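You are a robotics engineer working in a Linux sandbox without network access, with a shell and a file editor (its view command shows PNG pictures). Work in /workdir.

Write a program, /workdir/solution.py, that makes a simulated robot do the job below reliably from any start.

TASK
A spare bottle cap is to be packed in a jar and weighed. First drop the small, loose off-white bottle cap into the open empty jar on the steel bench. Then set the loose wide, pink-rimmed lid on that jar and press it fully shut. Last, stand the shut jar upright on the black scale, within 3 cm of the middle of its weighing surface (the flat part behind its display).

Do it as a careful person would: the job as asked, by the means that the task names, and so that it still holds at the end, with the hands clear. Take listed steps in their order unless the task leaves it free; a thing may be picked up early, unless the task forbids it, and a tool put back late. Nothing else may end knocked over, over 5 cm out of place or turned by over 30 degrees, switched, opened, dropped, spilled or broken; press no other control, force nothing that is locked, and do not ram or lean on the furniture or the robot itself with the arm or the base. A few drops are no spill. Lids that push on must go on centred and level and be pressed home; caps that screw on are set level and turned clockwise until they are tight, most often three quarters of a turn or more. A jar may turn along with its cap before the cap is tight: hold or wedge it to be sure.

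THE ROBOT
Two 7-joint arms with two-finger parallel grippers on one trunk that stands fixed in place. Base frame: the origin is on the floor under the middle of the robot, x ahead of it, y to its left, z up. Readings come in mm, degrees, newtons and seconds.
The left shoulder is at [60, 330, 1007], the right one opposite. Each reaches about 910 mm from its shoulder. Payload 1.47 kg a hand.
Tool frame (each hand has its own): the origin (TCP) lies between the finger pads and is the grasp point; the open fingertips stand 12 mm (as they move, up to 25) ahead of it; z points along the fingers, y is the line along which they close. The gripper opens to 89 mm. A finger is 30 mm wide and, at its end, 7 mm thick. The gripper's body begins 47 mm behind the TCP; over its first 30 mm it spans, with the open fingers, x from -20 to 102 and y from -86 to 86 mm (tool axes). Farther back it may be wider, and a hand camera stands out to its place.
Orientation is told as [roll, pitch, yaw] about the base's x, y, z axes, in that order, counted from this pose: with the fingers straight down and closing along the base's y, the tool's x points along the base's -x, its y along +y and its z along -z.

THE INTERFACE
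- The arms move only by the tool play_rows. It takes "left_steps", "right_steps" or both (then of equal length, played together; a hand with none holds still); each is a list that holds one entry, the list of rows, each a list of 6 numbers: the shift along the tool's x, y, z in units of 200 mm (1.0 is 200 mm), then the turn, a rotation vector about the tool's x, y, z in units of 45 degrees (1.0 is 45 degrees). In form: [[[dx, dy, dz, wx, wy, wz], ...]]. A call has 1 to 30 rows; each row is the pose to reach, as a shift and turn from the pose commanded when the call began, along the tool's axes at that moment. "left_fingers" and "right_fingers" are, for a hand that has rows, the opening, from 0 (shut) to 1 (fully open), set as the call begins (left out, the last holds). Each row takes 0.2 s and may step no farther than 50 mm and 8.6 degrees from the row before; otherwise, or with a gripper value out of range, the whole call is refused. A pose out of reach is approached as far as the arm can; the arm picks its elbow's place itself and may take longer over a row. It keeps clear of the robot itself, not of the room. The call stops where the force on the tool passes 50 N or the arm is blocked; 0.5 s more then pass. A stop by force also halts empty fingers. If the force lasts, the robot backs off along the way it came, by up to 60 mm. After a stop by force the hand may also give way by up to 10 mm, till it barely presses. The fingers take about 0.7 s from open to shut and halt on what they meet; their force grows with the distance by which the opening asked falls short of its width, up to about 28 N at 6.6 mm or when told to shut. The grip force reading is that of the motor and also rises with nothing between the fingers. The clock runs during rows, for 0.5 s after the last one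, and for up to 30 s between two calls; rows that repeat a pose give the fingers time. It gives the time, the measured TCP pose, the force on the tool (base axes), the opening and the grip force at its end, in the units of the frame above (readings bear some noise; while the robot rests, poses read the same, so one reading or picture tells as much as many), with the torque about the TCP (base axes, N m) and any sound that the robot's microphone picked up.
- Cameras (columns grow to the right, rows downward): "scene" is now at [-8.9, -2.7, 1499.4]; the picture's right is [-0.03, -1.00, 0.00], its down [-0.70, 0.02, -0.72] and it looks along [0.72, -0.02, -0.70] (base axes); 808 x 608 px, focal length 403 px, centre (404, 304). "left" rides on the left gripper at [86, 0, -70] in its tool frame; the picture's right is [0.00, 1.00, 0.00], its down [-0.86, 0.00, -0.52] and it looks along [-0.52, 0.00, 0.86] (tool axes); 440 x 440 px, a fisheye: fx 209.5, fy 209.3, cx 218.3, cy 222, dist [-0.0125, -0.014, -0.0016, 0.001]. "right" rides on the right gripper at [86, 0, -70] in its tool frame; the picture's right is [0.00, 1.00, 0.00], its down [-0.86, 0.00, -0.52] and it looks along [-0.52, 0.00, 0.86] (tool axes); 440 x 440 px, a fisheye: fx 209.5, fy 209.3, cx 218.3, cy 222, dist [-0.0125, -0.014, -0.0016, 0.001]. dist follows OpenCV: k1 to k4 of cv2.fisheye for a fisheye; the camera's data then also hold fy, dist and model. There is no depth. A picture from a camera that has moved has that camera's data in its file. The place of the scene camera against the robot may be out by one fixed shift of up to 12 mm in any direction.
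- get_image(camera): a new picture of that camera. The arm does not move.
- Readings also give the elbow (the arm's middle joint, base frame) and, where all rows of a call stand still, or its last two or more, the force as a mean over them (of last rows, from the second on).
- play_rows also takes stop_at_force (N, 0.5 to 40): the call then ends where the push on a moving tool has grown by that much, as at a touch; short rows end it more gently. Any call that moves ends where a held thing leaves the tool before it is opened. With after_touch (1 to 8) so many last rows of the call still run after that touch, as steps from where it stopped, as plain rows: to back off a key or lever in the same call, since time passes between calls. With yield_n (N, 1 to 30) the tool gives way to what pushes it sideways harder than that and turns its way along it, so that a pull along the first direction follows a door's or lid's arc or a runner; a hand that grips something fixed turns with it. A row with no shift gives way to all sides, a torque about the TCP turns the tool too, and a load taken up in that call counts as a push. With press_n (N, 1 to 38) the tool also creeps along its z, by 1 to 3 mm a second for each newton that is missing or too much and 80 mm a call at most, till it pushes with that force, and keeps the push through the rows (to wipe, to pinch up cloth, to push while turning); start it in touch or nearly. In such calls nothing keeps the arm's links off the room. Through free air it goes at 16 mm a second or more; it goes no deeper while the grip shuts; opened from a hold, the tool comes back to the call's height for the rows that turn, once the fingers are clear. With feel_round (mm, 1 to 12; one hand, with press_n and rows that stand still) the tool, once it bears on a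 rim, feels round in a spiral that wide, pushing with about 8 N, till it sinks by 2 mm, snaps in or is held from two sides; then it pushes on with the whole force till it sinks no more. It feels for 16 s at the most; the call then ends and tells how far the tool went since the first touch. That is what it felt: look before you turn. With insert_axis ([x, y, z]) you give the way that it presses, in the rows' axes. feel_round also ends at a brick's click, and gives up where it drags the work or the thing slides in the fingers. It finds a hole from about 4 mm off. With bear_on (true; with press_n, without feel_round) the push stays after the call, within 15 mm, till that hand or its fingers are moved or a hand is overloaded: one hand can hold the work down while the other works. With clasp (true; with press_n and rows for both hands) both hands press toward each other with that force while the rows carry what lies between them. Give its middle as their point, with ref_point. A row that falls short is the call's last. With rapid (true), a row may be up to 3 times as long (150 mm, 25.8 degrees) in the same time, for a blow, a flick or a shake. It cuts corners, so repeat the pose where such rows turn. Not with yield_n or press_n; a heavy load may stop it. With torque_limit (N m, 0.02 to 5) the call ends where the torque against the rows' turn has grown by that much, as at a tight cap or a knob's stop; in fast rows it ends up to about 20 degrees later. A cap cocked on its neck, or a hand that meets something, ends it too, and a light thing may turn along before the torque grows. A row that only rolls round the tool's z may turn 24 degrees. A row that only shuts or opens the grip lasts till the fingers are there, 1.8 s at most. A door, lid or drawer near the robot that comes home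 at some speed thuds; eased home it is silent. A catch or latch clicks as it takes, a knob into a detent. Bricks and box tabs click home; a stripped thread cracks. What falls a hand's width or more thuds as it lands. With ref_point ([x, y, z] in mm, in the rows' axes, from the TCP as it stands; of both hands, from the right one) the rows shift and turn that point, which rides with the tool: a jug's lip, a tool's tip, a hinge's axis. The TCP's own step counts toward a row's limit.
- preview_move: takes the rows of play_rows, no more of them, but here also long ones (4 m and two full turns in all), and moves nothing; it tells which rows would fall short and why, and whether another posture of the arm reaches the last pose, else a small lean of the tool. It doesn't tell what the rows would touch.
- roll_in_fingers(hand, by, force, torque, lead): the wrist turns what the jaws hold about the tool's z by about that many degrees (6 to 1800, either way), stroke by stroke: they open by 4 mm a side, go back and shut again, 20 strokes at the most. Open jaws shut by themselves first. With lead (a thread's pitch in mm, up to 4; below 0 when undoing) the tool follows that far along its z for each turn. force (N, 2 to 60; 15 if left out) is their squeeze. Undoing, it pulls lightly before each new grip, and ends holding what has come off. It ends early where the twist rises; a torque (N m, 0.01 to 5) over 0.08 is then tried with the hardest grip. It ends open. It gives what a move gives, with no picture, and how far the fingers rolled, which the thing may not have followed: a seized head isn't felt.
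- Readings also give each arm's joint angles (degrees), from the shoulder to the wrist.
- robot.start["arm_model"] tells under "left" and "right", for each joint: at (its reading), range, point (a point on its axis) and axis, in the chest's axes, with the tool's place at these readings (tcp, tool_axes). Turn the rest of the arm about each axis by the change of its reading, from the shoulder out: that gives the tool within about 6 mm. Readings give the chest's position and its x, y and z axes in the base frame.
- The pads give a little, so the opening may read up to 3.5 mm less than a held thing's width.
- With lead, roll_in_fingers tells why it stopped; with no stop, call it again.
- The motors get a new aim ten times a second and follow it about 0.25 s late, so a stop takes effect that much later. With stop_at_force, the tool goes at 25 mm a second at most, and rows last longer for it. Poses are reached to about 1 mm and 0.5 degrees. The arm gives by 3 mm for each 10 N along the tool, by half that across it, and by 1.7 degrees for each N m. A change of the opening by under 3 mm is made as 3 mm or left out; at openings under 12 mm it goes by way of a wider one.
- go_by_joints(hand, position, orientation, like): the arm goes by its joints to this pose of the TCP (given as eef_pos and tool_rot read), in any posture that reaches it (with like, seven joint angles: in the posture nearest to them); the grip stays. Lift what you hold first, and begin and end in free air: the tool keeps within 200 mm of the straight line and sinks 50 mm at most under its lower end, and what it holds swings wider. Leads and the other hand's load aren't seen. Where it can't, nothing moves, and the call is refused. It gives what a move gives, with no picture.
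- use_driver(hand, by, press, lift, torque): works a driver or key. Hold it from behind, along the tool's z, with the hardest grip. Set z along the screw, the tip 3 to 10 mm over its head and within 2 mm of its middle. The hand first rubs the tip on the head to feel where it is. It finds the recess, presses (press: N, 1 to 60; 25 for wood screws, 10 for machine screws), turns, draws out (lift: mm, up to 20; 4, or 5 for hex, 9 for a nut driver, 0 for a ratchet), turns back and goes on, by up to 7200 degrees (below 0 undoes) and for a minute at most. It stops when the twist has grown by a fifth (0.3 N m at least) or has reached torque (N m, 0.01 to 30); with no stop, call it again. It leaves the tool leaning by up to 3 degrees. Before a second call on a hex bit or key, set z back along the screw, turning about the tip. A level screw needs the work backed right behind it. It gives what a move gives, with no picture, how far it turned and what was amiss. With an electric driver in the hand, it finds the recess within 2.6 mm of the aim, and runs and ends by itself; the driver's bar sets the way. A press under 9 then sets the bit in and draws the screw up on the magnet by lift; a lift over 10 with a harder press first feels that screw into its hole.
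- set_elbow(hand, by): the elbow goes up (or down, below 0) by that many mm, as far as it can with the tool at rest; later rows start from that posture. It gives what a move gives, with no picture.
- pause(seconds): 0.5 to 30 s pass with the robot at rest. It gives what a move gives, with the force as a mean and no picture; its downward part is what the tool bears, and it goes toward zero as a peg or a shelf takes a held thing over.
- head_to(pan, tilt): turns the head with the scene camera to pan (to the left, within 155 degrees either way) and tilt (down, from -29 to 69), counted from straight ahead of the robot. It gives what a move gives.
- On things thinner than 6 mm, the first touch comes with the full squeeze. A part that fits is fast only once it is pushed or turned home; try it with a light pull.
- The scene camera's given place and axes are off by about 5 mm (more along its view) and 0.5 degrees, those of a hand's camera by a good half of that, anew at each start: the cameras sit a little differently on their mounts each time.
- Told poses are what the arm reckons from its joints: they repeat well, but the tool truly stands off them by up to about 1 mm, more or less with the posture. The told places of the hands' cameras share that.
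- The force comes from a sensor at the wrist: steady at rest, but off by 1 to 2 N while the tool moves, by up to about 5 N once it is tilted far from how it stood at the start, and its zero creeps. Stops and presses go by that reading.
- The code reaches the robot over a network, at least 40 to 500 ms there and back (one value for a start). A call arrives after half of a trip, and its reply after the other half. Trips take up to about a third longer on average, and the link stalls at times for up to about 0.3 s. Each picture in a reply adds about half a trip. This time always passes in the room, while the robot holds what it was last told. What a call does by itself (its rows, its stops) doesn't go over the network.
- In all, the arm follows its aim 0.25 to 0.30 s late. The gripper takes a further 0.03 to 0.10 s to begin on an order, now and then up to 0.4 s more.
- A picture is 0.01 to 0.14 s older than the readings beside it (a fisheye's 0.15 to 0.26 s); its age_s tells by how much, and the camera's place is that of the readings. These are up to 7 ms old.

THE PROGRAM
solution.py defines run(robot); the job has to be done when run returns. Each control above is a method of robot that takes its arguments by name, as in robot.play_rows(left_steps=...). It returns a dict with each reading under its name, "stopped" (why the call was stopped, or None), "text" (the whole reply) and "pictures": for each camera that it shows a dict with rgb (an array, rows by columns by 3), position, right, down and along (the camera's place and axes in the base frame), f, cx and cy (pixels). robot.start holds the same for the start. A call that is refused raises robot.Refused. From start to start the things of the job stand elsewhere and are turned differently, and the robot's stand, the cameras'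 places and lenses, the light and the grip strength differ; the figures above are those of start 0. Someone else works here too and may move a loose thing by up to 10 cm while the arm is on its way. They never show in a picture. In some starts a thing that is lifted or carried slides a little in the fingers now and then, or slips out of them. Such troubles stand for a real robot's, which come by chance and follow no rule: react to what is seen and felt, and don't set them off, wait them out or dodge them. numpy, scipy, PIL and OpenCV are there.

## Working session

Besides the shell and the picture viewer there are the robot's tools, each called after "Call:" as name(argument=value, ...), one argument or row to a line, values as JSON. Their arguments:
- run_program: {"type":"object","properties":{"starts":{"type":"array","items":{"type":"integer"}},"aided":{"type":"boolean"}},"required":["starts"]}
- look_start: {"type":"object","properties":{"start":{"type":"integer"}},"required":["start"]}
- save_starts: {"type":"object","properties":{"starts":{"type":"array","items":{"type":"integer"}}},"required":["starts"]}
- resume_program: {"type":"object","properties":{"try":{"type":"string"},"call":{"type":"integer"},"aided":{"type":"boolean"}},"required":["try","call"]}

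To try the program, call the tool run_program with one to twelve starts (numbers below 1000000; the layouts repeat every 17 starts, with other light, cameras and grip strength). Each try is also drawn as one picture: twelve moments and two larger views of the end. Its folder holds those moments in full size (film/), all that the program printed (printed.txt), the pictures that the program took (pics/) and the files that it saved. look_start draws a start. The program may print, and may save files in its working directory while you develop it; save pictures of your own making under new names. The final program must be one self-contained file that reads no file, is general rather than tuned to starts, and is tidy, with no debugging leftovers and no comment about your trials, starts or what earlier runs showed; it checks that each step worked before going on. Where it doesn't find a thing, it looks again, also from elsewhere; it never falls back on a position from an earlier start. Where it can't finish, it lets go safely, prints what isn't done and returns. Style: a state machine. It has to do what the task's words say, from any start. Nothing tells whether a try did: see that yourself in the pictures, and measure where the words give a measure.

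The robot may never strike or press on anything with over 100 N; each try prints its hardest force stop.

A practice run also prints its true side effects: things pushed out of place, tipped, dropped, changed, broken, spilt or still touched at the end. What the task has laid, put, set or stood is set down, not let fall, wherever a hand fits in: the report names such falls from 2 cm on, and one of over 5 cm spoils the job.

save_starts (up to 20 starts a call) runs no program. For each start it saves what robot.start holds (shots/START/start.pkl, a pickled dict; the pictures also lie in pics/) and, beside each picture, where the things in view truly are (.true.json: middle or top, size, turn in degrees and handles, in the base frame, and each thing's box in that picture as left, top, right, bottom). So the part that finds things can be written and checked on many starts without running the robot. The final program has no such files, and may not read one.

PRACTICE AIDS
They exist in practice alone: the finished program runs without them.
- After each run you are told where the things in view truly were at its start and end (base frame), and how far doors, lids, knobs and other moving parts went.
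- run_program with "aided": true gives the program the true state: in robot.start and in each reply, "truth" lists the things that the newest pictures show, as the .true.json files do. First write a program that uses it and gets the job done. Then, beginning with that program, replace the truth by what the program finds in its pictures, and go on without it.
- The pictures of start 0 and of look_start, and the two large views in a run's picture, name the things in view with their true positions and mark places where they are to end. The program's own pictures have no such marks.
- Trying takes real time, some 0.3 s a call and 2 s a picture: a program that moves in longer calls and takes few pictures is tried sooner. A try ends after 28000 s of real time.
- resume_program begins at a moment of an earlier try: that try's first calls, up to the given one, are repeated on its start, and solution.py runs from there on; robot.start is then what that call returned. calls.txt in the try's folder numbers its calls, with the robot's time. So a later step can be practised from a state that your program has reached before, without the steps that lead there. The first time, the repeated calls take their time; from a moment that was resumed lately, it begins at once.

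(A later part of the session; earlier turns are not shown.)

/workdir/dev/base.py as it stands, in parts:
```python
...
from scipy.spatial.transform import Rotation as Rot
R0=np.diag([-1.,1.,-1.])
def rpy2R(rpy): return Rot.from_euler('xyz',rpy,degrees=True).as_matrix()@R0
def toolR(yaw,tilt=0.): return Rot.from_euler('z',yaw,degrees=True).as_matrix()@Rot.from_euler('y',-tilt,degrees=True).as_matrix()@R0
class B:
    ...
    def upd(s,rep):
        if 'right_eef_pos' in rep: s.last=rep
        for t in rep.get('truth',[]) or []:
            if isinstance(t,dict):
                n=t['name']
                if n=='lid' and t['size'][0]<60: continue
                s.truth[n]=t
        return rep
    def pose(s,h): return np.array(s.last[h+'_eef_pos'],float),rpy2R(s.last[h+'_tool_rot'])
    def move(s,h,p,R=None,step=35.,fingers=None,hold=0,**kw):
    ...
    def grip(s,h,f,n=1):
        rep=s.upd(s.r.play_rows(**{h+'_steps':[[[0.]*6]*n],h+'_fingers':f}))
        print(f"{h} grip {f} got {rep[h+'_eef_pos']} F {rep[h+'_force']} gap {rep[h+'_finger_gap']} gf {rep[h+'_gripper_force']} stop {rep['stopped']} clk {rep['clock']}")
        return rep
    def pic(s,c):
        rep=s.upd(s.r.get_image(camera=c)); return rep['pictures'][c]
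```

```bash
cd /workdir; for d in $(ls -d runs/* | tail -5); do echo == $d; sed -e 's/ j \[[^]]*\]//; s/ pics \[\].*//' $d/printed.txt | grep -v "flip lid" | sed -n '1p;6p;8p;11,100p' | cut -c1-170; done
```

```text
== runs/005_start0
OFF [0 0]
right grip 0 got [579.6, -152.8, 900.7] F [0.2, 0.2, 0.1] gap 72.0 gf 28.0 stop None clk 11.0
     [('lid', [581.0, -151.0, 950.0], 0), ('used', [547.0, -4.0, 905.0], 0)]
right -> [546.3  -4.2 953. ] got [546.2, -4.5, 953.2] [0.1, 0.0, -0.3] F [0.1, 0.3, 0.1] T [-0.04, 0.01, 0.0] gap 0.0 gf 22.1 stop None clk 19.3
     [('lid', [577.0, -84.0, 885.0], 0), ('used', [547.0, -4.0, 905.0], 0)]
right -> [546.3  -4.2 935. ] got [546.5, -3.7, 934.9] [0.1, 0.1, 0.2] F [-0.2, 0.3, 0.2] T [-0.04, -0.04, 0.0] gap 0.0 gf 22.4 stop None clk 24.1
     [('lid', [577.0, -84.0, 885.0], 0), ('used', [547.0, -4.0, 905.0], 0)]
5 [546.0, -3.9, 921.4] [0.1, 0.1, 0.2] [0.3, 0.3, 0.0] [-0.04, 0.04, 0.0] 0.0
     [('lid', [577.0, -84.0, 885.0], 0), ('used', [547.0, -4.0, 905.0], 0)]
10 [547.1, -3.9, 908.4] [-0.2, -0.2, 0.1] [-1.1, -3.0, 12.3] [-0.13, 0.18, 0.03] 0.0
     [('lid', [577.0, -84.0, 885.0], 0), ('used', [547.0, -4.0, 904.0], 0)]
15 [547.1, -3.9, 908.4] [-0.3, -0.2, 0.1] [-1.5, -3.7, 14.0] [-0.14, 0.19, 0.05] 0.0
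     [('lid', [577.0, -84.0, 885.0], 0), ('used', [547.0, -4.0, 904.0], 0)]
20 [547.1, -3.8, 908.4] [-0.2, -0.3, 0.1] [-3.2, -5.8, 20.5] [-0.21, 0.28, 0.05] 0.0
     [('lid', [577.0, -84.0, 885.0], 0), ('used', [547.0, -4.0, 904.0], 0)]
25 [547.4, -3.0, 908.4] [-0.2, -0.3, 0.1] [-4.1, -7.2, 25.2] [-0.23, 0.35, 0.06] 0.0
     [('lid', [577.0, -84.0, 885.0], 0), ('used', [547.0, -3.0, 904.0], 0)]
30 [547.4, -3.0, 908.3] [-0.1, -0.3, 0.1] [-5.3, -8.0, 29.9] [-0.24, 0.4, 0.04] 0.0
     [('lid', [577.0, -84.0, 885.0], 0), ('used', [547.0, -3.0, 904.0], 0)]
36 [547.4, -2.9, 908.3] [-0.1, -0.4, 0.2] [-6.9, -10.2, 36.4] [-0.3, 0.46, 0.07] 0.0
     [('lid', [577.0, -84.0, 885.0], 0), ('used', [548.0, -3.0, 904.0], 0)]
right -> [547.4  -2.9 923.3] got [547.5, -2.8, 908.4] [-0.1, -0.2, 0.2] F [0.0, -1.4, 11.7] T [-0.09, 0.17, 0.05] gap 0.0 gf 22.3 stop None clk 41.8
right -> [547.5  -2.8 916.4] got [546.8, -3.6, 909.4] [-0.3, -0.2, 0.1] F [0.1, 0.2, -0.2] T [-0.03, 0.02, 0.0] gap 0.0 gf 22.0 stop None clk 43.7
     [('lid', [577.0, -84.0, 885.0], 0), ('used', [546.0, -4.0, 905.0], 0)]
right -> [547.5  -2.8 888.4] got [546.8, -3.5, 908.4] [-0.3, -0.1, 0.1] F [0.1, -0.4, 0.4] T [0.03, 0.02, 0.0] gap 0.0 gf 22.6 stop stopped in row 3 (right hand): the for
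right grip 1 got [546.3, -3.1, 909.6] F [0.4, 0.3, 2.5] gap 16.8 gf 0.0 stop None clk 51.4
right -> [547.5  -2.8 948.4] got [547.5, -3.4, 947.0] [-0.1, -0.3, 0.2] F [0.3, 0.1, -0.3] T [-0.01, 0.03, 0.0] gap 16.8 gf 0.1 stop None clk 53.6
     [('lid', [577.0, -84.0, 885.0], 0), ('used', [549.0, -3.0, 942.0], 1)]
== runs/005_start1
OFF [2 0]
right grip 0 got [580.4, -160.0, 900.5] F [0.2, -0.1, -0.1] gap 72.0 gf 26.9 stop None clk 9.9
     [('lid', [579.0, -160.0, 949.0], 0), ('used', [585.0, -23.0, 905.0], 0)]
right -> [588.1 -23.1 953. ] got [587.5, -22.5, 952.7] [0.1, 0.0, 0.0] F [-0.1, -0.1, -0.4] T [0.01, -0.01, 0.01] gap 72.0 gf 26.3 stop None clk 16.6
     [('lid', [587.0, -23.0, 937.0], 0), ('used', [585.0, -23.0, 905.0], 0)]
right -> [588.1 -23.1 935. ] got [587.6, -22.5, 949.6] [0.1, 0.0, 0.0] F [0.2, 0.0, 0.6] T [0.01, 0.02, 0.01] gap 72.0 gf 26.5 stop stopped in row 7 (right hand): the for
     [('lid', [587.0, -23.0, 934.0], 0), ('used', [585.0, -23.0, 905.0], 0)]
5 [588.4, -22.7, 948.6] [0.0, 0.0, 0.0] [-0.4, -0.3, 4.1] [-0.08, 0.08, 0.01] 72.0
     [('lid', [588.0, -23.0, 933.0], 3), ('used', [585.0, -23.0, 905.0], 0)]
10 [588.9, -22.4, 947.7] [-0.3, -0.4, 0.0] [-0.5, -0.3, 9.4] [-0.24, 0.07, 0.0] 72.0
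     [('lid', [589.0, -23.0, 932.0], 5), ('used', [585.0, -23.0, 904.0], 0)]
15 [589.8, -22.3, 946.7] [-0.3, -0.7, 0.0] [-0.5, -0.3, 14.5] [-0.31, 0.08, 0.02] 72.0
     [('lid', [589.0, -23.0, 931.0], 7), ('used', [586.0, -23.0, 904.0], 0)]
20 [590.7, -21.6, 945.8] [0.0, -1.0, 0.1] [-2.7, -1.2, 19.4] [-0.17, 0.09, 0.01] 72.0
     [('lid', [590.0, -22.0, 931.0], 8), ('used', [587.0, -23.0, 904.0], 0)]
25 [591.2, -21.5, 938.0] [0.3, -1.1, 0.1] [-0.3, 0.1, 17.0] [0.04, 0.02, 0.02] 72.0
     [('lid', [590.0, -22.0, 931.0], 7), ('used', [587.0, -22.0, 904.0], 0)]
30 [592.1, -21.6, 923.5] [0.4, -1.3, 0.0] [0.4, 0.3, 20.7] [0.01, 0.0, 0.02] 71.5
     [('lid', [591.0, -22.0, 931.0], 7), ('used', [587.0, -22.0, 904.0], 0)]
36 [591.4, -21.7, 898.6] [0.1, -1.0, -0.1] [-8.8, -3.6, 32.1] [-0.29, 0.37, -0.05] 68.7
   | ['heard: snap'] ['stopped', 'text', 'clock', 'chest position', 'chest axes', 'head pan, tilt', 'heard', 'truth', 'pictures']
     [('lid', [588.0, -22.0, 928.0], 0), ('used', [588.0, -22.0, 904.0], 0)]
right -> [591.4 -21.7 913.6] got [591.3, -21.7, 898.7] [0.1, -1.0, 0.0] F [3.0, 1.0, 9.5] T [-0.04, 0.03, 0.04] gap 68.7 gf 24.8 stop None clk 34.3
right -> [591.3 -21.7 906.7] got [588.7, -22.9, 899.1] [-0.3, -0.3, 0.1] F [-0.3, 0.3, 0.7] T [0.02, -0.03, 0.01] gap 68.5 gf 25.3 stop None clk 36.1
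     [('lid', [586.0, -23.0, 929.0], 1), ('used', [586.0, -23.0, 905.0], 1)]
right -> [591.3 -21.7 878.7] got [589.2, -23.1, 899.1] [-0.3, -0.3, 0.0] F [-0.2, -0.3, 0.6] T [0.01, -0.01, 0.0] gap 68.5 gf 25.4 stop stopped in row 3 (right hand): the
right grip 1 got [589.1, -23.1, 899.0] F [0.1, -0.1, 0.0] gap 88.8 gf 0.0 stop None clk 38.3
right -> [591.3 -21.7 938.7] got [590.7, -21.8, 938.5] [-0.3, -0.3, 0.0] F [-0.1, 0.0, -0.3] T [0.0, -0.01, 0.01] gap 88.8 gf 0.1 stop None clk 40.3
     [('lid', [587.0, -23.0, 928.0], 0), ('used', [587.0, -23.0, 905.0], 0)]
== runs/005_start2
OFF [0 3]
right grip 0 got [579.9, -188.2, 900.4] F [0.7, 0.2, 2.1] gap 72.1 gf 27.9 stop None clk 9.7
     [('lid', [580.0, -190.0, 949.0], 1), ('used', [618.0, -31.0, 905.0], 0)]
right -> [617.7 -27.5 953. ] got [617.8, -28.1, 953.5] [0.0, 0.0, -0.1] F [0.2, -0.3, 0.0] T [0.03, 0.04, 0.0] gap 72.1 gf 27.9 stop None clk 16.8
     [('lid', [618.0, -28.0, 938.0], 1), ('used', [618.0, -31.0, 905.0], 0)]
right -> [617.7 -27.5 935. ] got [617.8, -27.8, 949.2] [0.0, 0.0, -0.1] F [0.4, -0.3, 0.5] T [0.03, 0.01, 0.01] gap 72.1 gf 28.4 stop stopped in row 8 (right hand): the f
     [('lid', [618.0, -28.0, 934.0], 1), ('used', [618.0, -31.0, 905.0], 0)]
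5 [617.8, -27.7, 949.0] [0.0, -0.2, -0.1] [0.9, 0.0, 3.7] [-0.08, 0.02, 0.02] 72.1
     [('lid', [618.0, -28.0, 933.0], 1), ('used', [618.0, -31.0, 904.0], 0)]
10 [618.1, -27.6, 948.8] [-0.1, -0.3, -0.1] [-0.7, -0.5, 10.2] [-0.22, 0.1, 0.01] 72.1
     [('lid', [618.0, -28.0, 933.0], 1), ('used', [618.0, -31.0, 904.0], 0)]
15 [618.7, -27.7, 948.7] [-0.3, -0.6, 0.0] [-1.8, 0.0, 15.1] [-0.31, 0.11, -0.02] 72.1
     [('lid', [619.0, -28.0, 933.0], 1), ('used', [619.0, -31.0, 904.0], 0)]
20 [619.3, -27.5, 948.2] [-0.3, -0.9, 0.0] [-1.9, -0.4, 19.5] [-0.39, 0.08, -0.01] 72.1
     [('lid', [620.0, -28.0, 933.0], 1), ('used', [619.0, -31.0, 904.0], 0)]
25 [620.6, -27.0, 940.5] [0.9, -1.1, 0.0] [-1.9, -1.5, 22.0] [0.21, 0.05, 0.02] 72.4
     [('lid', [621.0, -27.0, 931.0], 8), ('used', [620.0, -30.0, 904.0], 1)]
30 [621.4, -26.6, 927.5] [1.0, -1.2, 0.0] [-0.5, -1.0, 21.9] [0.26, 0.04, 0.03] 72.1
     [('lid', [621.0, -27.0, 931.0], 8), ('used', [620.0, -30.0, 904.0], 0)]
36 [620.8, -27.2, 900.1] [0.2, -1.1, -0.2] [-4.2, -2.3, 22.6] [-0.1, 0.05, 0.0] 68.7
   | ['heard: snap'] ['stopped', 'text', 'clock', 'chest position', 'chest axes', 'head pan, tilt', 'heard', 'truth', 'pictures']
     [('lid', [620.0, -28.0, 928.0], 0), ('used', [620.0, -28.0, 904.0], 0)]
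right -> [620.8 -27.2 915.1] got [618.9, -28.0, 900.5] [-0.1, -0.5, -0.1] F [0.1, -0.1, 4.0] T [0.07, -0.05, 0.01] gap 68.3 gf 26.3 stop None clk 35.0
right -> [618.9 -28.  908.5] got [617.7, -28.3, 904.8] [-0.3, -0.1, -0.1] F [0.1, -0.1, -0.5] T [0.0, 0.01, 0.0] gap 68.3 gf 26.2 stop None clk 36.8
     [('lid', [617.0, -28.0, 933.0], 1), ('used', [617.0, -29.0, 909.0], 1)]
right -> [618.9 -28.  880.5] got [618.4, -27.9, 900.8] [-0.2, -0.2, -0.1] F [-0.1, -0.5, 0.7] T [0.06, -0.02, 0.0] gap 68.3 gf 26.8 stop stopped in row 5 (right hand): th
right grip 1 got [618.5, -29.5, 900.3] F [-0.2, -2.6, -0.6] gap 88.4 gf 0.0 stop None clk 39.4
right -> [618.9 -28.  940.5] got [618.7, -26.8, 941.0] [-0.2, -0.2, -0.1] F [0.0, 0.0, -0.1] T [-0.01, 0.01, 0.0] gap 88.7 gf 0.0 stop None clk 41.6
     [('lid', [617.0, -35.0, 928.0], 0), ('used', [617.0, -35.0, 905.0], 0)]
== runs/005_start4
OFF [4 0]
right grip 0 got [579.6, -199.1, 900.9] F [-0.1, -0.1, 0.4] gap 72.2 gf 23.5 stop None clk 10.4
     [('lid', [581.0, -199.0, 949.0], 0), ('used', [622.0, -97.0, 905.0], 0)]
right -> [625.5 -96.9 953. ] got [625.3, -96.6, 952.6] [0.0, 0.0, 0.0] F [0.0, 0.1, 0.0] T [-0.02, 0.0, 0.01] gap 72.2 gf 23.8 stop None clk 16.9
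     [('lid', [625.0, -97.0, 937.0], 1), ('used', [622.0, -97.0, 905.0], 0)]
right -> [625.5 -96.9 935. ] got [625.5, -96.6, 949.6] [0.0, 0.0, -0.1] F [0.0, 0.0, 0.9] T [0.01, 0.01, 0.0] gap 72.2 gf 24.0 stop stopped in row 7 (right hand): the for
     [('lid', [626.0, -96.0, 934.0], 1), ('used', [622.0, -97.0, 905.0], 0)]
5 [626.4, -96.4, 948.6] [0.1, 0.0, 0.0] [-0.7, -0.1, 4.4] [0.02, 0.08, 0.02] 72.2
     [('lid', [626.0, -96.0, 933.0], 2), ('used', [622.0, -97.0, 904.0], 0)]
10 [627.0, -96.9, 947.1] [0.0, -0.3, 0.0] [-0.9, -0.6, 9.5] [-0.09, 0.09, 0.02] 72.2
     [('lid', [627.0, -97.0, 931.0], 8), ('used', [622.0, -97.0, 904.0], 0)]
15 [627.7, -97.1, 946.6] [0.1, -0.7, 0.0] [-1.5, -0.8, 15.4] [-0.11, 0.07, 0.02] 72.2
     [('lid', [628.0, -97.0, 931.0], 9), ('used', [623.0, -97.0, 904.0], 0)]
20 [628.7, -96.7, 946.3] [0.3, -1.0, 0.0] [-1.7, -0.9, 19.6] [-0.1, 0.03, 0.03] 72.2
     [('lid', [629.0, -96.0, 931.0], 9), ('used', [623.0, -97.0, 904.0], 0)]
25 [629.0, -96.5, 937.6] [0.4, -1.1, -0.1] [-0.4, -1.0, 20.0] [-0.02, 0.0, 0.03] 72.2
     [('lid', [629.0, -96.0, 931.0], 9), ('used', [623.0, -96.0, 904.0], 0)]
30 [629.6, -95.3, 919.1] [0.5, -1.1, 0.0] [-0.2, -0.3, 19.2] [0.0, 0.02, 0.01] 71.8
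     [('lid', [629.0, -95.0, 931.0], 9), ('used', [624.0, -96.0, 904.0], 0)]
36 [629.0, -95.5, 899.9] [0.1, -1.1, 0.0] [-8.4, -2.6, 33.5] [-0.24, 0.25, -0.02] 69.8
     [('lid', [628.0, -96.0, 931.0], 7), ('used', [624.0, -95.0, 904.0], 0)]
right -> [629.  -95.5 914.9] got [629.0, -95.5, 900.2] [0.1, -0.7, 0.0] F [1.7, 0.6, 12.2] T [-0.15, -0.02, -0.02] gap 69.8 gf 22.0 stop None clk 34.4
right -> [629.  -95.5 908.2] got [626.8, -96.2, 900.7] [0.0, -0.3, 0.0] F [0.2, -0.3, 4.2] T [-0.06, -0.05, -0.02] gap 69.8 gf 21.6 stop None clk 36.2
     [('lid', [626.0, -96.0, 932.0], 7), ('used', [623.0, -96.0, 905.0], 0)]
right -> [629.  -95.5 880.2] got [626.2, -96.1, 901.4] [0.0, 0.0, 0.0] F [0.2, -0.1, 1.6] T [-0.01, -0.04, 0.0] gap 69.8 gf 21.3 stop stopped in row 3 (right hand): the f
right grip 1 got [625.9, -97.0, 900.2] F [0.0, 0.0, 0.2] gap 88.9 gf 0.1 stop None clk 38.4
right -> [629.  -95.5 940.2] got [628.2, -95.2, 940.2] [0.0, 0.0, 0.0] F [0.0, 0.1, -0.2] T [-0.03, -0.01, -0.01] gap 88.9 gf 0.0 stop None clk 40.6
     [('lid', [626.0, -96.0, 932.0], 5), ('used', [623.0, -96.0, 905.0], 0)]
== runs/005_start5
OFF [0.  5.5]
right grip 0 got [579.7, -220.7, 900.9] F [0.1, -0.2, -0.1] gap 72.1 gf 24.2 stop None clk 10.7
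     [('lid', [580.0, -221.0, 949.0], 0), ('used', [616.0, -78.0, 905.0], 0)]
right -> [616. -73. 953.] got [615.8, -72.7, 952.6] [0.3, -0.2, 0.0] F [0.1, -0.2, -0.2] T [0.03, 0.01, 0.0] gap 71.7 gf 22.9 stop None clk 17.9
     [('lid', [616.0, -72.0, 937.0], 0), ('used', [616.0, -78.0, 905.0], 0)]
right -> [616. -73. 935.] got [616.3, -72.6, 949.9] [0.3, -0.2, 0.0] F [0.0, 0.0, 0.4] T [-0.01, -0.01, 0.0] gap 71.7 gf 22.8 stop stopped in row 7 (right hand): the forc
     [('lid', [616.0, -72.0, 934.0], 0), ('used', [616.0, -78.0, 905.0], 0)]
5 [616.2, -72.7, 949.6] [0.1, -0.4, -0.1] [-0.8, -0.5, 5.4] [-0.13, 0.05, -0.01] 71.7
     [('lid', [616.0, -72.0, 934.0], 0), ('used', [616.0, -78.0, 904.0], 0)]
10 [616.4, -72.5, 949.4] [0.0, -0.3, -0.1] [-1.1, -0.8, 10.6] [-0.24, 0.07, -0.01] 71.7
     [('lid', [616.0, -72.0, 934.0], 0), ('used', [616.0, -78.0, 904.0], 0)]
15 [616.9, -72.3, 949.4] [-0.1, -0.5, -0.2] [-2.0, -1.1, 14.3] [-0.31, 0.05, -0.02] 71.7
     [('lid', [617.0, -72.0, 933.0], 0), ('used', [617.0, -78.0, 904.0], 0)]
20 [617.9, -72.0, 947.1] [0.0, -0.9, -0.1] [-1.3, -0.6, 18.4] [-0.37, 0.03, -0.02] 71.7
     [('lid', [618.0, -71.0, 933.0], 2), ('used', [617.0, -78.0, 904.0], 0)]
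25 [618.6, -71.7, 947.1] [-0.1, -1.1, -0.2] [-3.5, -1.2, 25.2] [-0.54, 0.07, -0.05] 71.7
     [('lid', [618.0, -71.0, 933.0], 3), ('used', [618.0, -78.0, 904.0], 0)]
30 [618.9, -71.6, 946.6] [-0.4, -1.4, -0.3] [-3.6, -1.1, 29.8] [-0.81, 0.09, -0.07] 71.7
     [('lid', [619.0, -71.0, 933.0], 3), ('used', [619.0, -77.0, 904.0], 0)]
36 [620.5, -72.1, 946.1] [-1.1, -1.6, -0.4] [-4.3, -1.9, 36.0] [-1.23, 0.18, -0.13] 71.7
     [('lid', [620.0, -72.0, 933.0], 5), ('used', [620.0, -78.0, 905.0], 2)]
right -> [620.5 -72.1 961.1] got [620.0, -73.0, 946.7] [-0.4, -1.1, -0.1] F [0.8, -0.7, 17.1] T [-0.59, -0.07, 0.03] gap 71.7 gf 22.8 stop None clk 36.7
right -> [620.  -73.  954.7] got [618.4, -73.4, 947.3] [-0.1, -0.7, 0.0] F [2.3, -0.4, 8.5] T [-0.29, -0.08, 0.07] gap 71.7 gf 23.0 stop None clk 38.6
     [('lid', [618.0, -73.0, 934.0], 4), ('used', [618.0, -78.0, 906.0], 3)]
right -> [620.  -73.  926.7] got [618.9, -72.8, 947.4] [-0.3, -0.7, -0.2] F [-0.2, 0.0, 1.1] T [-0.05, -0.03, 0.0] gap 71.7 gf 22.9 stop stopped in row 3 (right hand): th
right grip 1 got [618.9, -72.8, 947.3] F [-0.1, 0.0, -0.1] gap 88.7 gf 0.0 stop None clk 41.0
right -> [620.  -73.  986.7] got [620.3, -73.4, 986.6] [-0.3, -0.7, -0.1] F [-0.1, 0.0, 0.0] T [0.0, 0.0, 0.0] gap 88.7 gf 0.1 stop None clk 43.0
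     [('lid', [618.0, -73.0, 932.0], 9), ('used', [618.0, -77.0, 905.0], 0)]
```

```bash
cd /workdir; cat >> dev/base.py <<'EOF'
_log=open('log.txt','w')
def print(*a):
    _log.write(' '.join(str(x) for x in a)+'\n'); _log.flush()
class A:
    """tracks the commanded pose"""
    def __init__(s,b,h):
        s.b=b; s.h=h; s.p,s.R=b.pose(h)
    def go(s,p,R=None,step=35.,hold=0,fingers=None,**kw):
        if R is None: R=s.R
        p=np.array(p,float)
        d=s.R.T@(p-s.p); w=Rot.from_matrix(s.R.T@R).as_rotvec(degrees=True)
        n=int(max(1,np.ceil(np.linalg.norm(d)/step),np.ceil(np.linalg.norm(w)/7.5))); n=min(n,30-hold)
        rows=[[float(x) for x in np.r_[d/200,w/45]*(i+1)/n] for i in range(n)]; rows+=[rows[-1]]*hold
        a={s.h+'_steps':[rows]}
        if fingers is not None: a[s.h+'_fingers']=fingers
        rep=s.b.upd(s.b.r.play_rows(**a,**kw))
        m=np.array(rep[s.h+'_eef_pos'])
        if rep['stopped']:
            u=(p-s.p)/np.linalg.norm(p-s.p); s.p=s.p+u*(u@(m-s.p))
        else: s.p=p
        s.R=R
        return m
EOF
cat dev/base.py > solution.py; cat >> solution.py <<'EOF'
def run(robot):
    b=B(robot)
    def T(n): return b.truth[n]
    def show():
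        print('    ',[(n[:4],T(n)['centre'],T(n)['tilt']) for n in ['lid','used cream jar']])
    b.move('left',[330,380,1200],toolR(0))
    b.pic('scene')
    a=A(b,'right')
    lid=np.array(T('lid')['centre']); jar=np.array(T('used cream jar')['centre'])
    a.go([lid[0],lid[1],985],toolR(0),fingers=1); b.pic('right'); lid=np.array(T('lid')['centre'])
    a.go([lid[0],lid[1],920],hold=2)
    print(a.go([lid[0],lid[1],900.5],step=5,hold=2))
    b.grip('right',0)
    a.go([lid[0],lid[1],960],step=20); b.pic('right'); show()
    jar=np.array(T('used cream jar')['centre'])
    t=jar[:2]
    a.go([*t,960],step=20,hold=2); b.pic('right'); show()
    for off in [(0,y) for y in (-2.5,-2,-1.5,-1,-.5,0,.5,1,1.5,2,2.5)]+[(x,0) for x in (-2.5,-2,-1.5,-1,-.5,.5,1,1.5,2,2.5,0)]:
        m0=a.go([*(t+off),952.5],step=5,hold=1)
        m=a.go([*(t+off),940],step=1,stop_at_force=1.5)
        print(off,np.round(m0-[*t,0],1),np.round(m-[*t,0],1),b.last['right_tool_rot'],b.last['right_force'],b.last['right_ft_torque'],b.last.get('heard'))
        if off==(0,0): b.pic('right'); show()
        a.go([*(t+off),952.5],step=5)
    m=a.go([*t,940],step=1,stop_at_force=3); print(m); b.pic('right'); show()
    b.grip('right',1); b.pic('right'); show()
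    a.go([*t,975],step=10); b.grip('right',0); b.pic('right'); show()
    m=a.go([*t,950],step=1,stop_at_force=3); print(m); b.pic('right'); show()
    for k in range(14):
        m=a.go(a.p+[0,0,-1],hold=1); print(np.round(a.p,1),m,b.last['right_tool_rot'],b.last['right_force'],b.last['right_ft_torque'],b.last.get('heard'),b.last['stopped'])
        if b.last['right_force'][2]>38: break
    b.pic('right'); show()
    a.go([*t,975],step=10); m=a.go([*t,950],step=1,stop_at_force=3); print(m); a.go([*t,985],step=10); b.pic('right'); show()
EOF
```

```text
(no output)
```

Call:
run_program(
  starts=[1],
  aided=true,
)

```text
start 1: the program ran to its end; ended at 129 s after 107 calls; force stops 0; side effects: none; picture: runs/006_start1/film.png
truly, at the start (base frame, mm): aloe gel cap middle [570.0, -260.0, 889.0], turned 180.0 degrees; used cream jar middle [585.0, -23.0, 905.0], turned -134.0 degrees; kitchen scale pan top [666.0, 140.0, 898.0], turned -90.0 degrees; kitchen scale tare button middle [562.0, 85.0, 899.0], slid to -0.0 (shut 0.0, open 2.0); kitchen scale middle [648.0, 140.0, 889.0], turned -90.0 degrees; lid middle [638.0, -370.0, 1081.0], turned -85.0 degrees; lid middle [580.0, -160.0, 885.0], turned 180.0 degrees; aloe gel flip lid middle [570.0, -260.0, 902.0], turned to -0.0 degrees (shut 0.0, open 150.0); mouthwash bottle middle [638.0, -370.0, 986.0], turned -85.0 degrees
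truly, at the end (base frame, mm): aloe gel cap middle [570.0, -260.0, 889.0], turned 180.0 degrees; used cream jar middle [585.0, -23.0, 905.0], turned -134.0 degrees; kitchen scale pan top [666.0, 140.0, 898.0], turned -90.0 degrees; lid middle [585.0, -23.0, 929.0], turned 180.0 degrees; kitchen scale tare button middle [562.0, 85.0, 899.0], slid to -0.0 (shut 0.0, open 2.0); kitchen scale middle [648.0, 140.0, 889.0], turned -90.0 degrees; aloe gel flip lid middle [570.0, -260.0, 902.0], turned to -0.0 degrees (shut 0.0, open 150.0); right bench drawer middle [666.0, -207.0, 770.0], slid to 0.0 (shut 0.0, open 360.0); middle bench drawer middle [666.0, 180.0, 770.0], slid to 0.0 (shut 0.0, open 360.0); shampoo bottle middle [770.0, -280.0, 977.0], turned 180.0 degrees; weighing dish middle [838.0, 140.0, 889.0], turned 180.0 degrees; shampoo bottle flip lid middle [770.0, -280.0, 1080.0], turned to -0.0 degrees (shut 0.0, open 150.0); mouthwash bottle middle [638.0, -370.0, 986.0], turned -85.0 degrees; lid middle [638.0, -370.0, 1081.0], turned -85.0 degrees; kitchen roll middle [990.0, -70.0, 995.0], turned 180.0 degrees; toothpaste box middle [960.0, 140.0, 899.0], turned -87.0 degrees
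truly, parts that move: kitchen scale tare button slides from 0 (shut) to 2 (open) mm: -0 at the start, -0 to -0 on the way, -0 at the end; aloe gel flip lid turns from 0 (shut) to 150 (open) degrees: -0 at the start, -0 to -0 on the way, -0 at the end; right bench drawer slides from 0 (shut) to 360 (open) mm: 0 at the start, 0 to 0 on the way, 0 at the end; shampoo bottle flip lid turns from 0 (shut) to 150 (open) degrees: -0 at the start, -0 to -0 on the way, -0 at the end; middle bench drawer slides from 0 (shut) to 360 (open) mm: 0 at the start, 0 to 0 on the way, 0 at the end
```

```bash
cd /workdir; d=$(ls -d runs/* | tail -1); ls $d; cut -c1-150 $(find $d -name log.txt)
```

```text
calls.txt
film
film.png
log.txt
pics
printed.txt
solution.py
left -> [ 330  380 1200] got [329.5, 380.6, 1199.3] [-0.1, -0.1, -0.1] F [0.0, -0.1, 0.0] T [0.01, 0.0, 0.01] gap 88.8 gf 0.1 j [39.5, -39.5, -26.0, 1
[ 580.2 -159.3  900.8]
right grip 0 got [580.2, -159.3, 900.8] F [0.1, -0.1, -0.2] gap 72.0 gf 26.7 stop None clk 10.0
     [('lid', [580.0, -160.0, 944.0], 0), ('used', [585.0, -23.0, 905.0], 0)]
     [('lid', [585.0, -23.0, 944.0], 0), ('used', [585.0, -23.0, 905.0], 0)]
(0, -2.5) [ 5.00e-01 -2.40e+00  9.53e+02] [ 3.000e-01 -2.400e+00  9.499e+02] [0.1, 0.0, 0.0] [-0.1, -0.2, 0.4] [0.03, -0.01, 0.0] None
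(0, -2) [ 5.000e-01 -2.200e+00  9.518e+02] [-2.000e-01 -1.900e+00  9.498e+02] [0.1, 0.0, 0.0] [-0.2, -0.1, 0.4] [0.01, -0.01, 0.02] None
(0, -1.5) [-2.000e-01 -1.900e+00  9.526e+02] [ 5.000e-01 -1.200e+00  9.455e+02] [0.1, 0.0, 0.0] [0.2, 0.0, 0.6] [0.01, 0.02, 0.01] None
(0, -1) [ 2.000e-01 -1.300e+00  9.524e+02] [ 4.000e-01 -3.000e-01  9.454e+02] [0.1, 0.0, 0.0] [-0.1, -0.1, 0.4] [0.02, -0.02, 0.0] None
(0, -0.5) [ 3.000e-01 -1.000e-01  9.525e+02] [3.000e-01 1.000e-01 9.454e+02] [0.1, 0.0, 0.0] [-0.2, -0.1, 0.5] [0.01, -0.03, 0.01] None
(0, 0) [3.000e-01 4.000e-01 9.521e+02] [2.000e-01 5.000e-01 9.455e+02] [0.1, 0.0, 0.0] [0.2, -0.1, 0.2] [0.01, 0.01, 0.01] None
     [('lid', [585.0, -23.0, 929.0], 0), ('used', [585.0, -22.0, 905.0], 0)]
(0, 0.5) [0.00e+00 7.00e-01 9.52e+02] [6.000e-01 7.000e-01 9.455e+02] [0.1, 0.0, 0.0] [0.1, -0.2, 0.3] [0.03, 0.01, 0.01] None
(0, 1) [0.000e+00 8.000e-01 9.521e+02] [6.000e-01 1.000e+00 9.453e+02] [0.1, 0.0, 0.0] [-0.1, -0.1, 0.6] [0.02, -0.01, 0.01] None
(0, 1.5) [5.000e-01 2.000e+00 9.525e+02] [7.000e-01 2.000e+00 9.494e+02] [0.0, 0.0, 0.0] [0.1, -0.3, 0.5] [-0.01, 0.01, 0.02] None
(0, 2) [5.000e-01 1.900e+00 9.526e+02] [-1.000e-01  1.900e+00  9.495e+02] [0.0, 0.0, 0.0] [0.1, 0.1, 0.1] [-0.01, 0.0, 0.01] None
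(0, 2.5) [1.000e-01 2.800e+00 9.528e+02] [1.000e-01 2.800e+00 9.497e+02] [0.0, 0.0, 0.0] [0.1, -0.2, 0.3] [0.01, 0.0, 0.01] None
(-2.5, 0) [-2.700e+00  2.000e-01  9.525e+02] [-2.300e+00  2.000e-01  9.496e+02] [0.1, 0.0, 0.0] [0.0, -0.1, 0.3] [0.02, 0.03, 0.02] None
(-2, 0) [-2.600e+00  1.000e-01  9.528e+02] [-1.800e+00  4.000e-01  9.496e+02] [0.1, 0.0, 0.0] [-0.1, -0.2, 0.3] [0.03, 0.0, 0.01] None
(-1.5, 0) [-1.800e+00  3.000e-01  9.527e+02] [-1.300e+00  2.000e-01  9.498e+02] [0.1, 0.0, 0.0] [0.1, -0.1, 0.3] [0.01, 0.03, 0.0] None
(-1, 0) [ -1.6   0.  952.2] [-7.000e-01  1.000e-01  9.498e+02] [0.1, 0.0, 0.0] [-0.1, 0.0, 0.3] [0.01, 0.0, 0.0] None
(-0.5, 0) [-1.000e+00  1.000e-01  9.526e+02] [-4.000e-01  0.000e+00  9.454e+02] [0.1, 0.0, 0.0] [0.1, -0.2, 0.3] [0.03, 0.01, 0.0] None
(0.5, 0) [6.000e-01 2.000e-01 9.527e+02] [6.000e-01 3.000e-01 9.496e+02] [0.1, 0.0, 0.0] [0.0, 0.0, 0.5] [-0.01, 0.01, 0.01] None
(1, 0) [  1.2   0.  952.6] [ 1.300e+00 -2.000e-01  9.497e+02] [0.1, 0.0, 0.0] [0.0, 0.0, 0.0] [0.0, 0.0, 0.0] None
(1.5, 0) [1.400e+00 2.000e-01 9.527e+02] [1.400e+00 3.000e-01 9.496e+02] [0.1, 0.0, 0.0] [0.1, 0.0, 0.3] [0.0, 0.01, 0.0] None
(2, 0) [ 2.200e+00 -1.000e-01  9.526e+02] [2.100e+00 1.000e-01 9.497e+02] [0.1, 0.0, 0.0] [0.1, 0.0, 0.6] [0.02, 0.01, 0.0] None
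(2.5, 0) [3.000e+00 5.000e-01 9.526e+02] [3.000e+00 5.000e-01 9.497e+02] [0.1, 0.0, 0.0] [0.3, 0.0, 0.8] [0.0, 0.05, 0.01] None
(0, 0) [-2.000e-01  1.000e+00  9.524e+02] [-2.000e-01  0.000e+00  9.454e+02] [0.1, 0.0, 0.0] [0.2, -0.1, 0.2] [0.02, 0.03, 0.01] None
     [('lid', [585.0, -23.0, 929.0], 0), ('used', [585.0, -23.0, 905.0], 0)]
[585.6 -22.7 945.5]
     [('lid', [585.0, -23.0, 929.0], 0), ('used', [585.0, -23.0, 905.0], 0)]
right grip 1 got [585.5, -22.7, 945.4] F [0.1, -0.3, 0.0] gap 88.8 gf 0.1 stop None clk 100.6
     [('lid', [585.0, -23.0, 929.0], 0), ('used', [585.0, -23.0, 905.0], 0)]
right grip 0 got [585.7, -22.5, 974.6] F [-0.1, -0.1, -0.2] gap 0.0 gf 22.1 stop None clk 103.2
     [('lid', [585.0, -23.0, 929.0], 0), ('used', [585.0, -23.0, 905.0], 0)]
[585.1 -22.4 958.5]
     [('lid', [585.0, -23.0, 929.0], 0), ('used', [585.0, -23.0, 905.0], 0)]
[585.  -23.  957.5] [585.2 -22.4 958.4] [0.1, 0.0, 0.0] [0.0, -0.3, 2.0] [0.02, 0.01, 0.0] None None
[585.  -23.  956.5] [585.2 -22.4 958.4] [0.1, -0.1, 0.0] [-0.2, -0.3, 3.7] [0.0, 0.04, 0.0] None None
[585.  -23.  955.5] [585.3 -22.3 958.3] [0.2, -0.1, 0.0] [-0.6, -0.5, 5.1] [0.0, 0.06, 0.0] None None
[585.  -23.  954.5] [585.5 -22.2 958.3] [0.2, -0.1, 0.0] [-1.0, -0.6, 6.5] [-0.02, 0.07, 0.0] None None
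[585.  -23.  953.5] [585.5 -22.3 958.2] [0.3, -0.2, 0.0] [-0.7, 0.1, 7.4] [0.01, 0.07, 0.0] None None
[585.  -23.  952.5] [585.6 -22.2 958.2] [0.3, -0.2, 0.0] [-1.8, -1.0, 9.0] [-0.01, 0.09, 0.0] None None
[585.  -23.  951.5] [585.8 -22.2 958.1] [0.3, -0.2, 0.0] [-1.6, -0.3, 10.1] [0.01, 0.09, 0.0] None None
[585.  -23.  950.5] [585.8 -22.2 958.1] [0.4, -0.4, 0.0] [-0.6, -0.4, 11.0] [0.0, 0.09, 0.0] None None
[585.  -23.  949.5] [585.9 -22.1 958.1] [0.4, -0.4, 0.0] [-1.0, -0.6, 12.4] [0.0, 0.09, 0.0] None None
[585.  -23.  948.5] [586.1 -22.  958. ] [0.4, -0.4, 0.0] [-1.3, -0.8, 13.6] [0.0, 0.13, 0.0] None None
[585.  -23.  947.5] [586.2 -21.9 958. ] [0.5, -0.4, 0.0] [-1.8, -1.0, 15.0] [-0.01, 0.15, -0.01] None None
[585.  -23.  946.5] [586.4 -21.8 958. ] [0.5, -0.5, 0.0] [-1.3, -0.8, 14.9] [0.0, 0.15, 0.0] None None
[585.  -23.  945.5] [586.7 -21.7 957.9] [0.5, -0.5, 0.0] [-2.1, -1.1, 16.2] [0.0, 0.15, -0.01] None None
[585.  -23.  944.5] [587.1 -21.7 957.8] [0.6, -0.5, 0.1] [-1.9, -0.2, 17.3] [0.0, 0.17, -0.01] None None
     [('lid', [588.0, -22.0, 929.0], 0), ('used', [587.0, -22.0, 904.0], 0)]
[585.1 -23.1 958.4]
     [('lid', [585.0, -23.0, 929.0], 0), ('used', [585.0, -23.0, 905.0], 0)]
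```

```bash
cd /workdir; sed -i 's/^R0=np.diag/np.set_printoptions(suppress=True)\nR0=np.diag/' dev/base.py; cat dev/base.py > solution.py; cat >> solution.py <<'EOF'
def run(robot):
    b=B(robot)
    def T(n): return b.truth[n]
    def show():
        print('    ',[(n[:4],T(n)['centre'],T(n)['tilt']) for n in ['lid','used cream jar']])
    b.move('left',[330,380,1200],toolR(0))
    b.pic('scene')
    a=A(b,'right')
    lid=np.array(T('lid')['centre']); jar=np.array(T('used cream jar')['centre'])
    a.go([lid[0],lid[1],985],toolR(0),fingers=1); b.pic('right'); lid=np.array(T('lid')['centre'])
    a.go([lid[0],lid[1],920],hold=2)
    print(a.go([lid[0],lid[1],900.5],step=5,hold=2))
    b.grip('right',0)
    a.go([lid[0],lid[1],960],step=20); b.pic('right'); show()
    def fix(p):
        a.p=b.pose('right')[0]; a.go(p,step=4,hold=1)
        for k in range(3):
            a.p=b.pose('right')[0]; a.go(p,step=4,hold=1)
    for off in [(2.,0),(0,-2.5),(-2,2)]:
        jar=np.array(T('used cream jar')['centre'])
        t=jar[:2]
        m0=a.go([*(t+off),953],step=20,hold=1)
        m=a.go([*(t+off),940],step=1,stop_at_force=1.5)
        print(off,np.round(m-[*t,0],1))
        c=b.last['clock']
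        b.upd(robot.play_rows(right_steps=[[[0.]*6]*3],press_n=8,feel_round=4)); print(b.last['clock']-c,b.last['right_eef_pos'],b.last['right_tool_rot'],b.last['right_force'],b.last['stopped'],b.last.get('heard'))
        print([l for l in b.last['text'].split('\n') if not l.startswith(('left','right_','chest','head','clock','right j'))])
        b.pic('right'); show()
        if off!=(-2,2):
            fix([*b.pose('right')[0][:2],958]); b.pic('right'); show()
    p=b.pose('right')[0]
    a.p=p; a.go(p+[0,0,5],step=2); print(b.last['right_eef_pos'],b.last['right_force'])
    b.grip('right',1); b.pic('right'); show()
    t=np.array(T('used cream jar')['centre'])[:2]
    fix([*t,980]); b.grip('right',0)
    m=a.go([*t,950],step=1,stop_at_force=3); print(m)
    for f in (14,18,21,24,27,30,33,36,38):
        b.upd(robot.play_rows(right_steps=[[[0.]*6]*8],press_n=f)); print(f,b.last['right_eef_pos'],b.last['right_tool_rot'],b.last['right_force'],b.last['right_ft_torque'],b.last.get('heard'))
        if b.last.get('heard'): break
    b.pic('right'); show()
    for k in range(6):
        b.upd(robot.play_rows(right_steps=[[[0,0,-2.5/200,0,0,0],[0,0,-5/200,0,0,0],[0,0,-5/200,0,0,0]]])); print(b.last['right_eef_pos'],b.last['right_force'])
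    fix([*t,975]); m=a.go([*t,950],step=1,stop_at_force=3); print(m); a.go([*t,985],step=10); b.pic('right'); show()
EOF
```

```text
(no output)
```

Call:
run_program(
  starts=[1,2],
  aided=true,
)

```text
start 1: the program ran to its end; ended at 133 s after 63 calls; force stops 0; side effects: none; picture: runs/007_start1/film.png
truly, at the start (base frame, mm): aloe gel cap middle [570.0, -260.0, 889.0], turned 180.0 degrees; used cream jar middle [585.0, -23.0, 905.0], turned -134.0 degrees; kitchen scale pan top [666.0, 140.0, 898.0], turned -90.0 degrees; kitchen scale tare button middle [562.0, 85.0, 899.0], slid to -0.0 (shut 0.0, open 2.0); kitchen scale middle [648.0, 140.0, 889.0], turned -90.0 degrees; lid middle [638.0, -370.0, 1081.0], turned -85.0 degrees; lid middle [580.0, -160.0, 885.0], turned 180.0 degrees; aloe gel flip lid middle [570.0, -260.0, 902.0], turned to -0.0 degrees (shut 0.0, open 150.0); mouthwash bottle middle [638.0, -370.0, 986.0], turned -85.0 degrees
truly, at the end (base frame, mm): aloe gel cap middle [570.0, -260.0, 889.0], turned 180.0 degrees; used cream jar middle [587.0, -26.0, 905.0], turned -133.0 degrees; kitchen scale pan top [666.0, 140.0, 898.0], turned -90.0 degrees; lid middle [582.0, -21.0, 933.0], turned -178.0 degrees; kitchen scale tare button middle [562.0, 85.0, 899.0], slid to -0.0 (shut 0.0, open 2.0); kitchen scale middle [648.0, 140.0, 889.0], turned -90.0 degrees; aloe gel flip lid middle [570.0, -260.0, 902.0], turned to -0.0 degrees (shut 0.0, open 150.0); right bench drawer middle [666.0, -207.0, 770.0], slid to 0.0 (shut 0.0, open 360.0); middle bench drawer middle [666.0, 180.0, 770.0], slid to 0.0 (shut 0.0, open 360.0); shampoo bottle middle [770.0, -280.0, 977.0], turned 180.0 degrees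; weighing dish middle [838.0, 140.0, 889.0], turned 180.0 degrees; shampoo bottle flip lid middle [770.0, -280.0, 1080.0], turned to -0.0 degrees (shut 0.0, open 150.0); mouthwash bottle middle [638.0, -370.0, 986.0], turned -85.0 degrees; lid middle [638.0, -370.0, 1081.0], turned -85.0 degrees; kitchen roll middle [990.0, -70.0, 995.0], turned 180.0 degrees; toothpaste box middle [960.0, 140.0, 899.0], turned -87.0 degrees
truly, parts that move: kitchen scale tare button slides from 0 (shut) to 2 (open) mm: -0 at the start, -0 to -0 on the way, -0 at the end; aloe gel flip lid turns from 0 (shut) to 150 (open) degrees: -0 at the start, -0 to -0 on the way, -0 at the end; right bench drawer slides from 0 (shut) to 360 (open) mm: 0 at the start, 0 to 0 on the way, 0 at the end; shampoo bottle flip lid turns from 0 (shut) to 150 (open) degrees: -0 at the start, -0 to -0 on the way, -0 at the end; middle bench drawer slides from 0 (shut) to 360 (open) mm: 0 at the start, 0 to 0 on the way, 0 at the end

start 2: the program ran to its end; ended at 117 s after 55 calls; force stops 0; side effects: none; picture: runs/007_start2/film.png
truly, at the start (base frame, mm): aloe gel cap middle [570.0, -289.0, 889.0], turned 180.0 degrees; used cream jar middle [618.0, -31.0, 905.0], turned -109.0 degrees; kitchen scale pan top [666.0, 111.0, 898.0], turned -90.0 degrees; kitchen scale tare button middle [562.0, 56.0, 899.0], slid to -0.0 (shut 0.0, open 2.0); kitchen scale middle [648.0, 111.0, 889.0], turned -90.0 degrees; lid middle [638.0, -399.0, 1081.0], turned -85.0 degrees; aloe gel flip lid middle [570.0, -289.0, 902.0], turned to -0.0 degrees (shut 0.0, open 150.0); lid middle [580.0, -189.0, 885.0], turned 180.0 degrees; mouthwash bottle middle [638.0, -399.0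, 986.0], turned -85.0 degrees
truly, at the end (base frame, mm): aloe gel cap middle [570.0, -289.0, 889.0], turned 180.0 degrees; used cream jar middle [617.0, -22.0, 905.0], turned -108.0 degrees; kitchen scale pan top [666.0, 111.0, 898.0], turned -90.0 degrees; lid middle [617.0, -22.0, 928.0], turned -175.0 degrees; kitchen scale tare button middle [562.0, 56.0, 899.0], slid to -0.0 (shut 0.0, open 2.0); kitchen scale middle [648.0, 111.0, 889.0], turned -90.0 degrees; weighing dish middle [838.0, 111.0, 889.0], turned 180.0 degrees; aloe gel flip lid middle [570.0, -289.0, 902.0], turned to -0.0 degrees (shut 0.0, open 150.0); right bench drawer middle [666.0, -207.0, 770.0], slid to 0.0 (shut 0.0, open 360.0); middle bench drawer middle [666.0, 180.0, 770.0], slid to 0.0 (shut 0.0, open 360.0); shampoo bottle middle [770.0, -309.0, 977.0], turned 180.0 degrees; kitchen roll middle [990.0, -70.0, 995.0], turned 180.0 degrees; mouthwash bottle middle [638.0, -399.0, 986.0], turned -85.0 degrees; toothpaste box middle [960.0, 111.0, 899.0], turned -87.0 degrees; lid middle [638.0, -399.0, 1081.0], turned -85.0 degrees; clay mask jar middle [949.0, -110.0, 1225.0], turned -89.0 degrees
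truly, parts that move: kitchen scale tare button slides from 0 (shut) to 2 (open) mm: -0 at the start, -0 to -0 on the way, -0 at the end; aloe gel flip lid turns from 0 (shut) to 150 (open) degrees: -0 at the start, -0 to -0 on the way, -0 at the end; right bench drawer slides from 0 (shut) to 360 (open) mm: 0 at the start, 0 to 0 on the way, 0 at the end; shampoo bottle flip lid turns from 0 (shut) to 150 (open) degrees: -0 at the start, -0 to -0 on the way, -0 at the end; middle bench drawer slides from 0 (shut) to 360 (open) mm: 0 at the start, 0 to 0 on the way, 0 at the end
```

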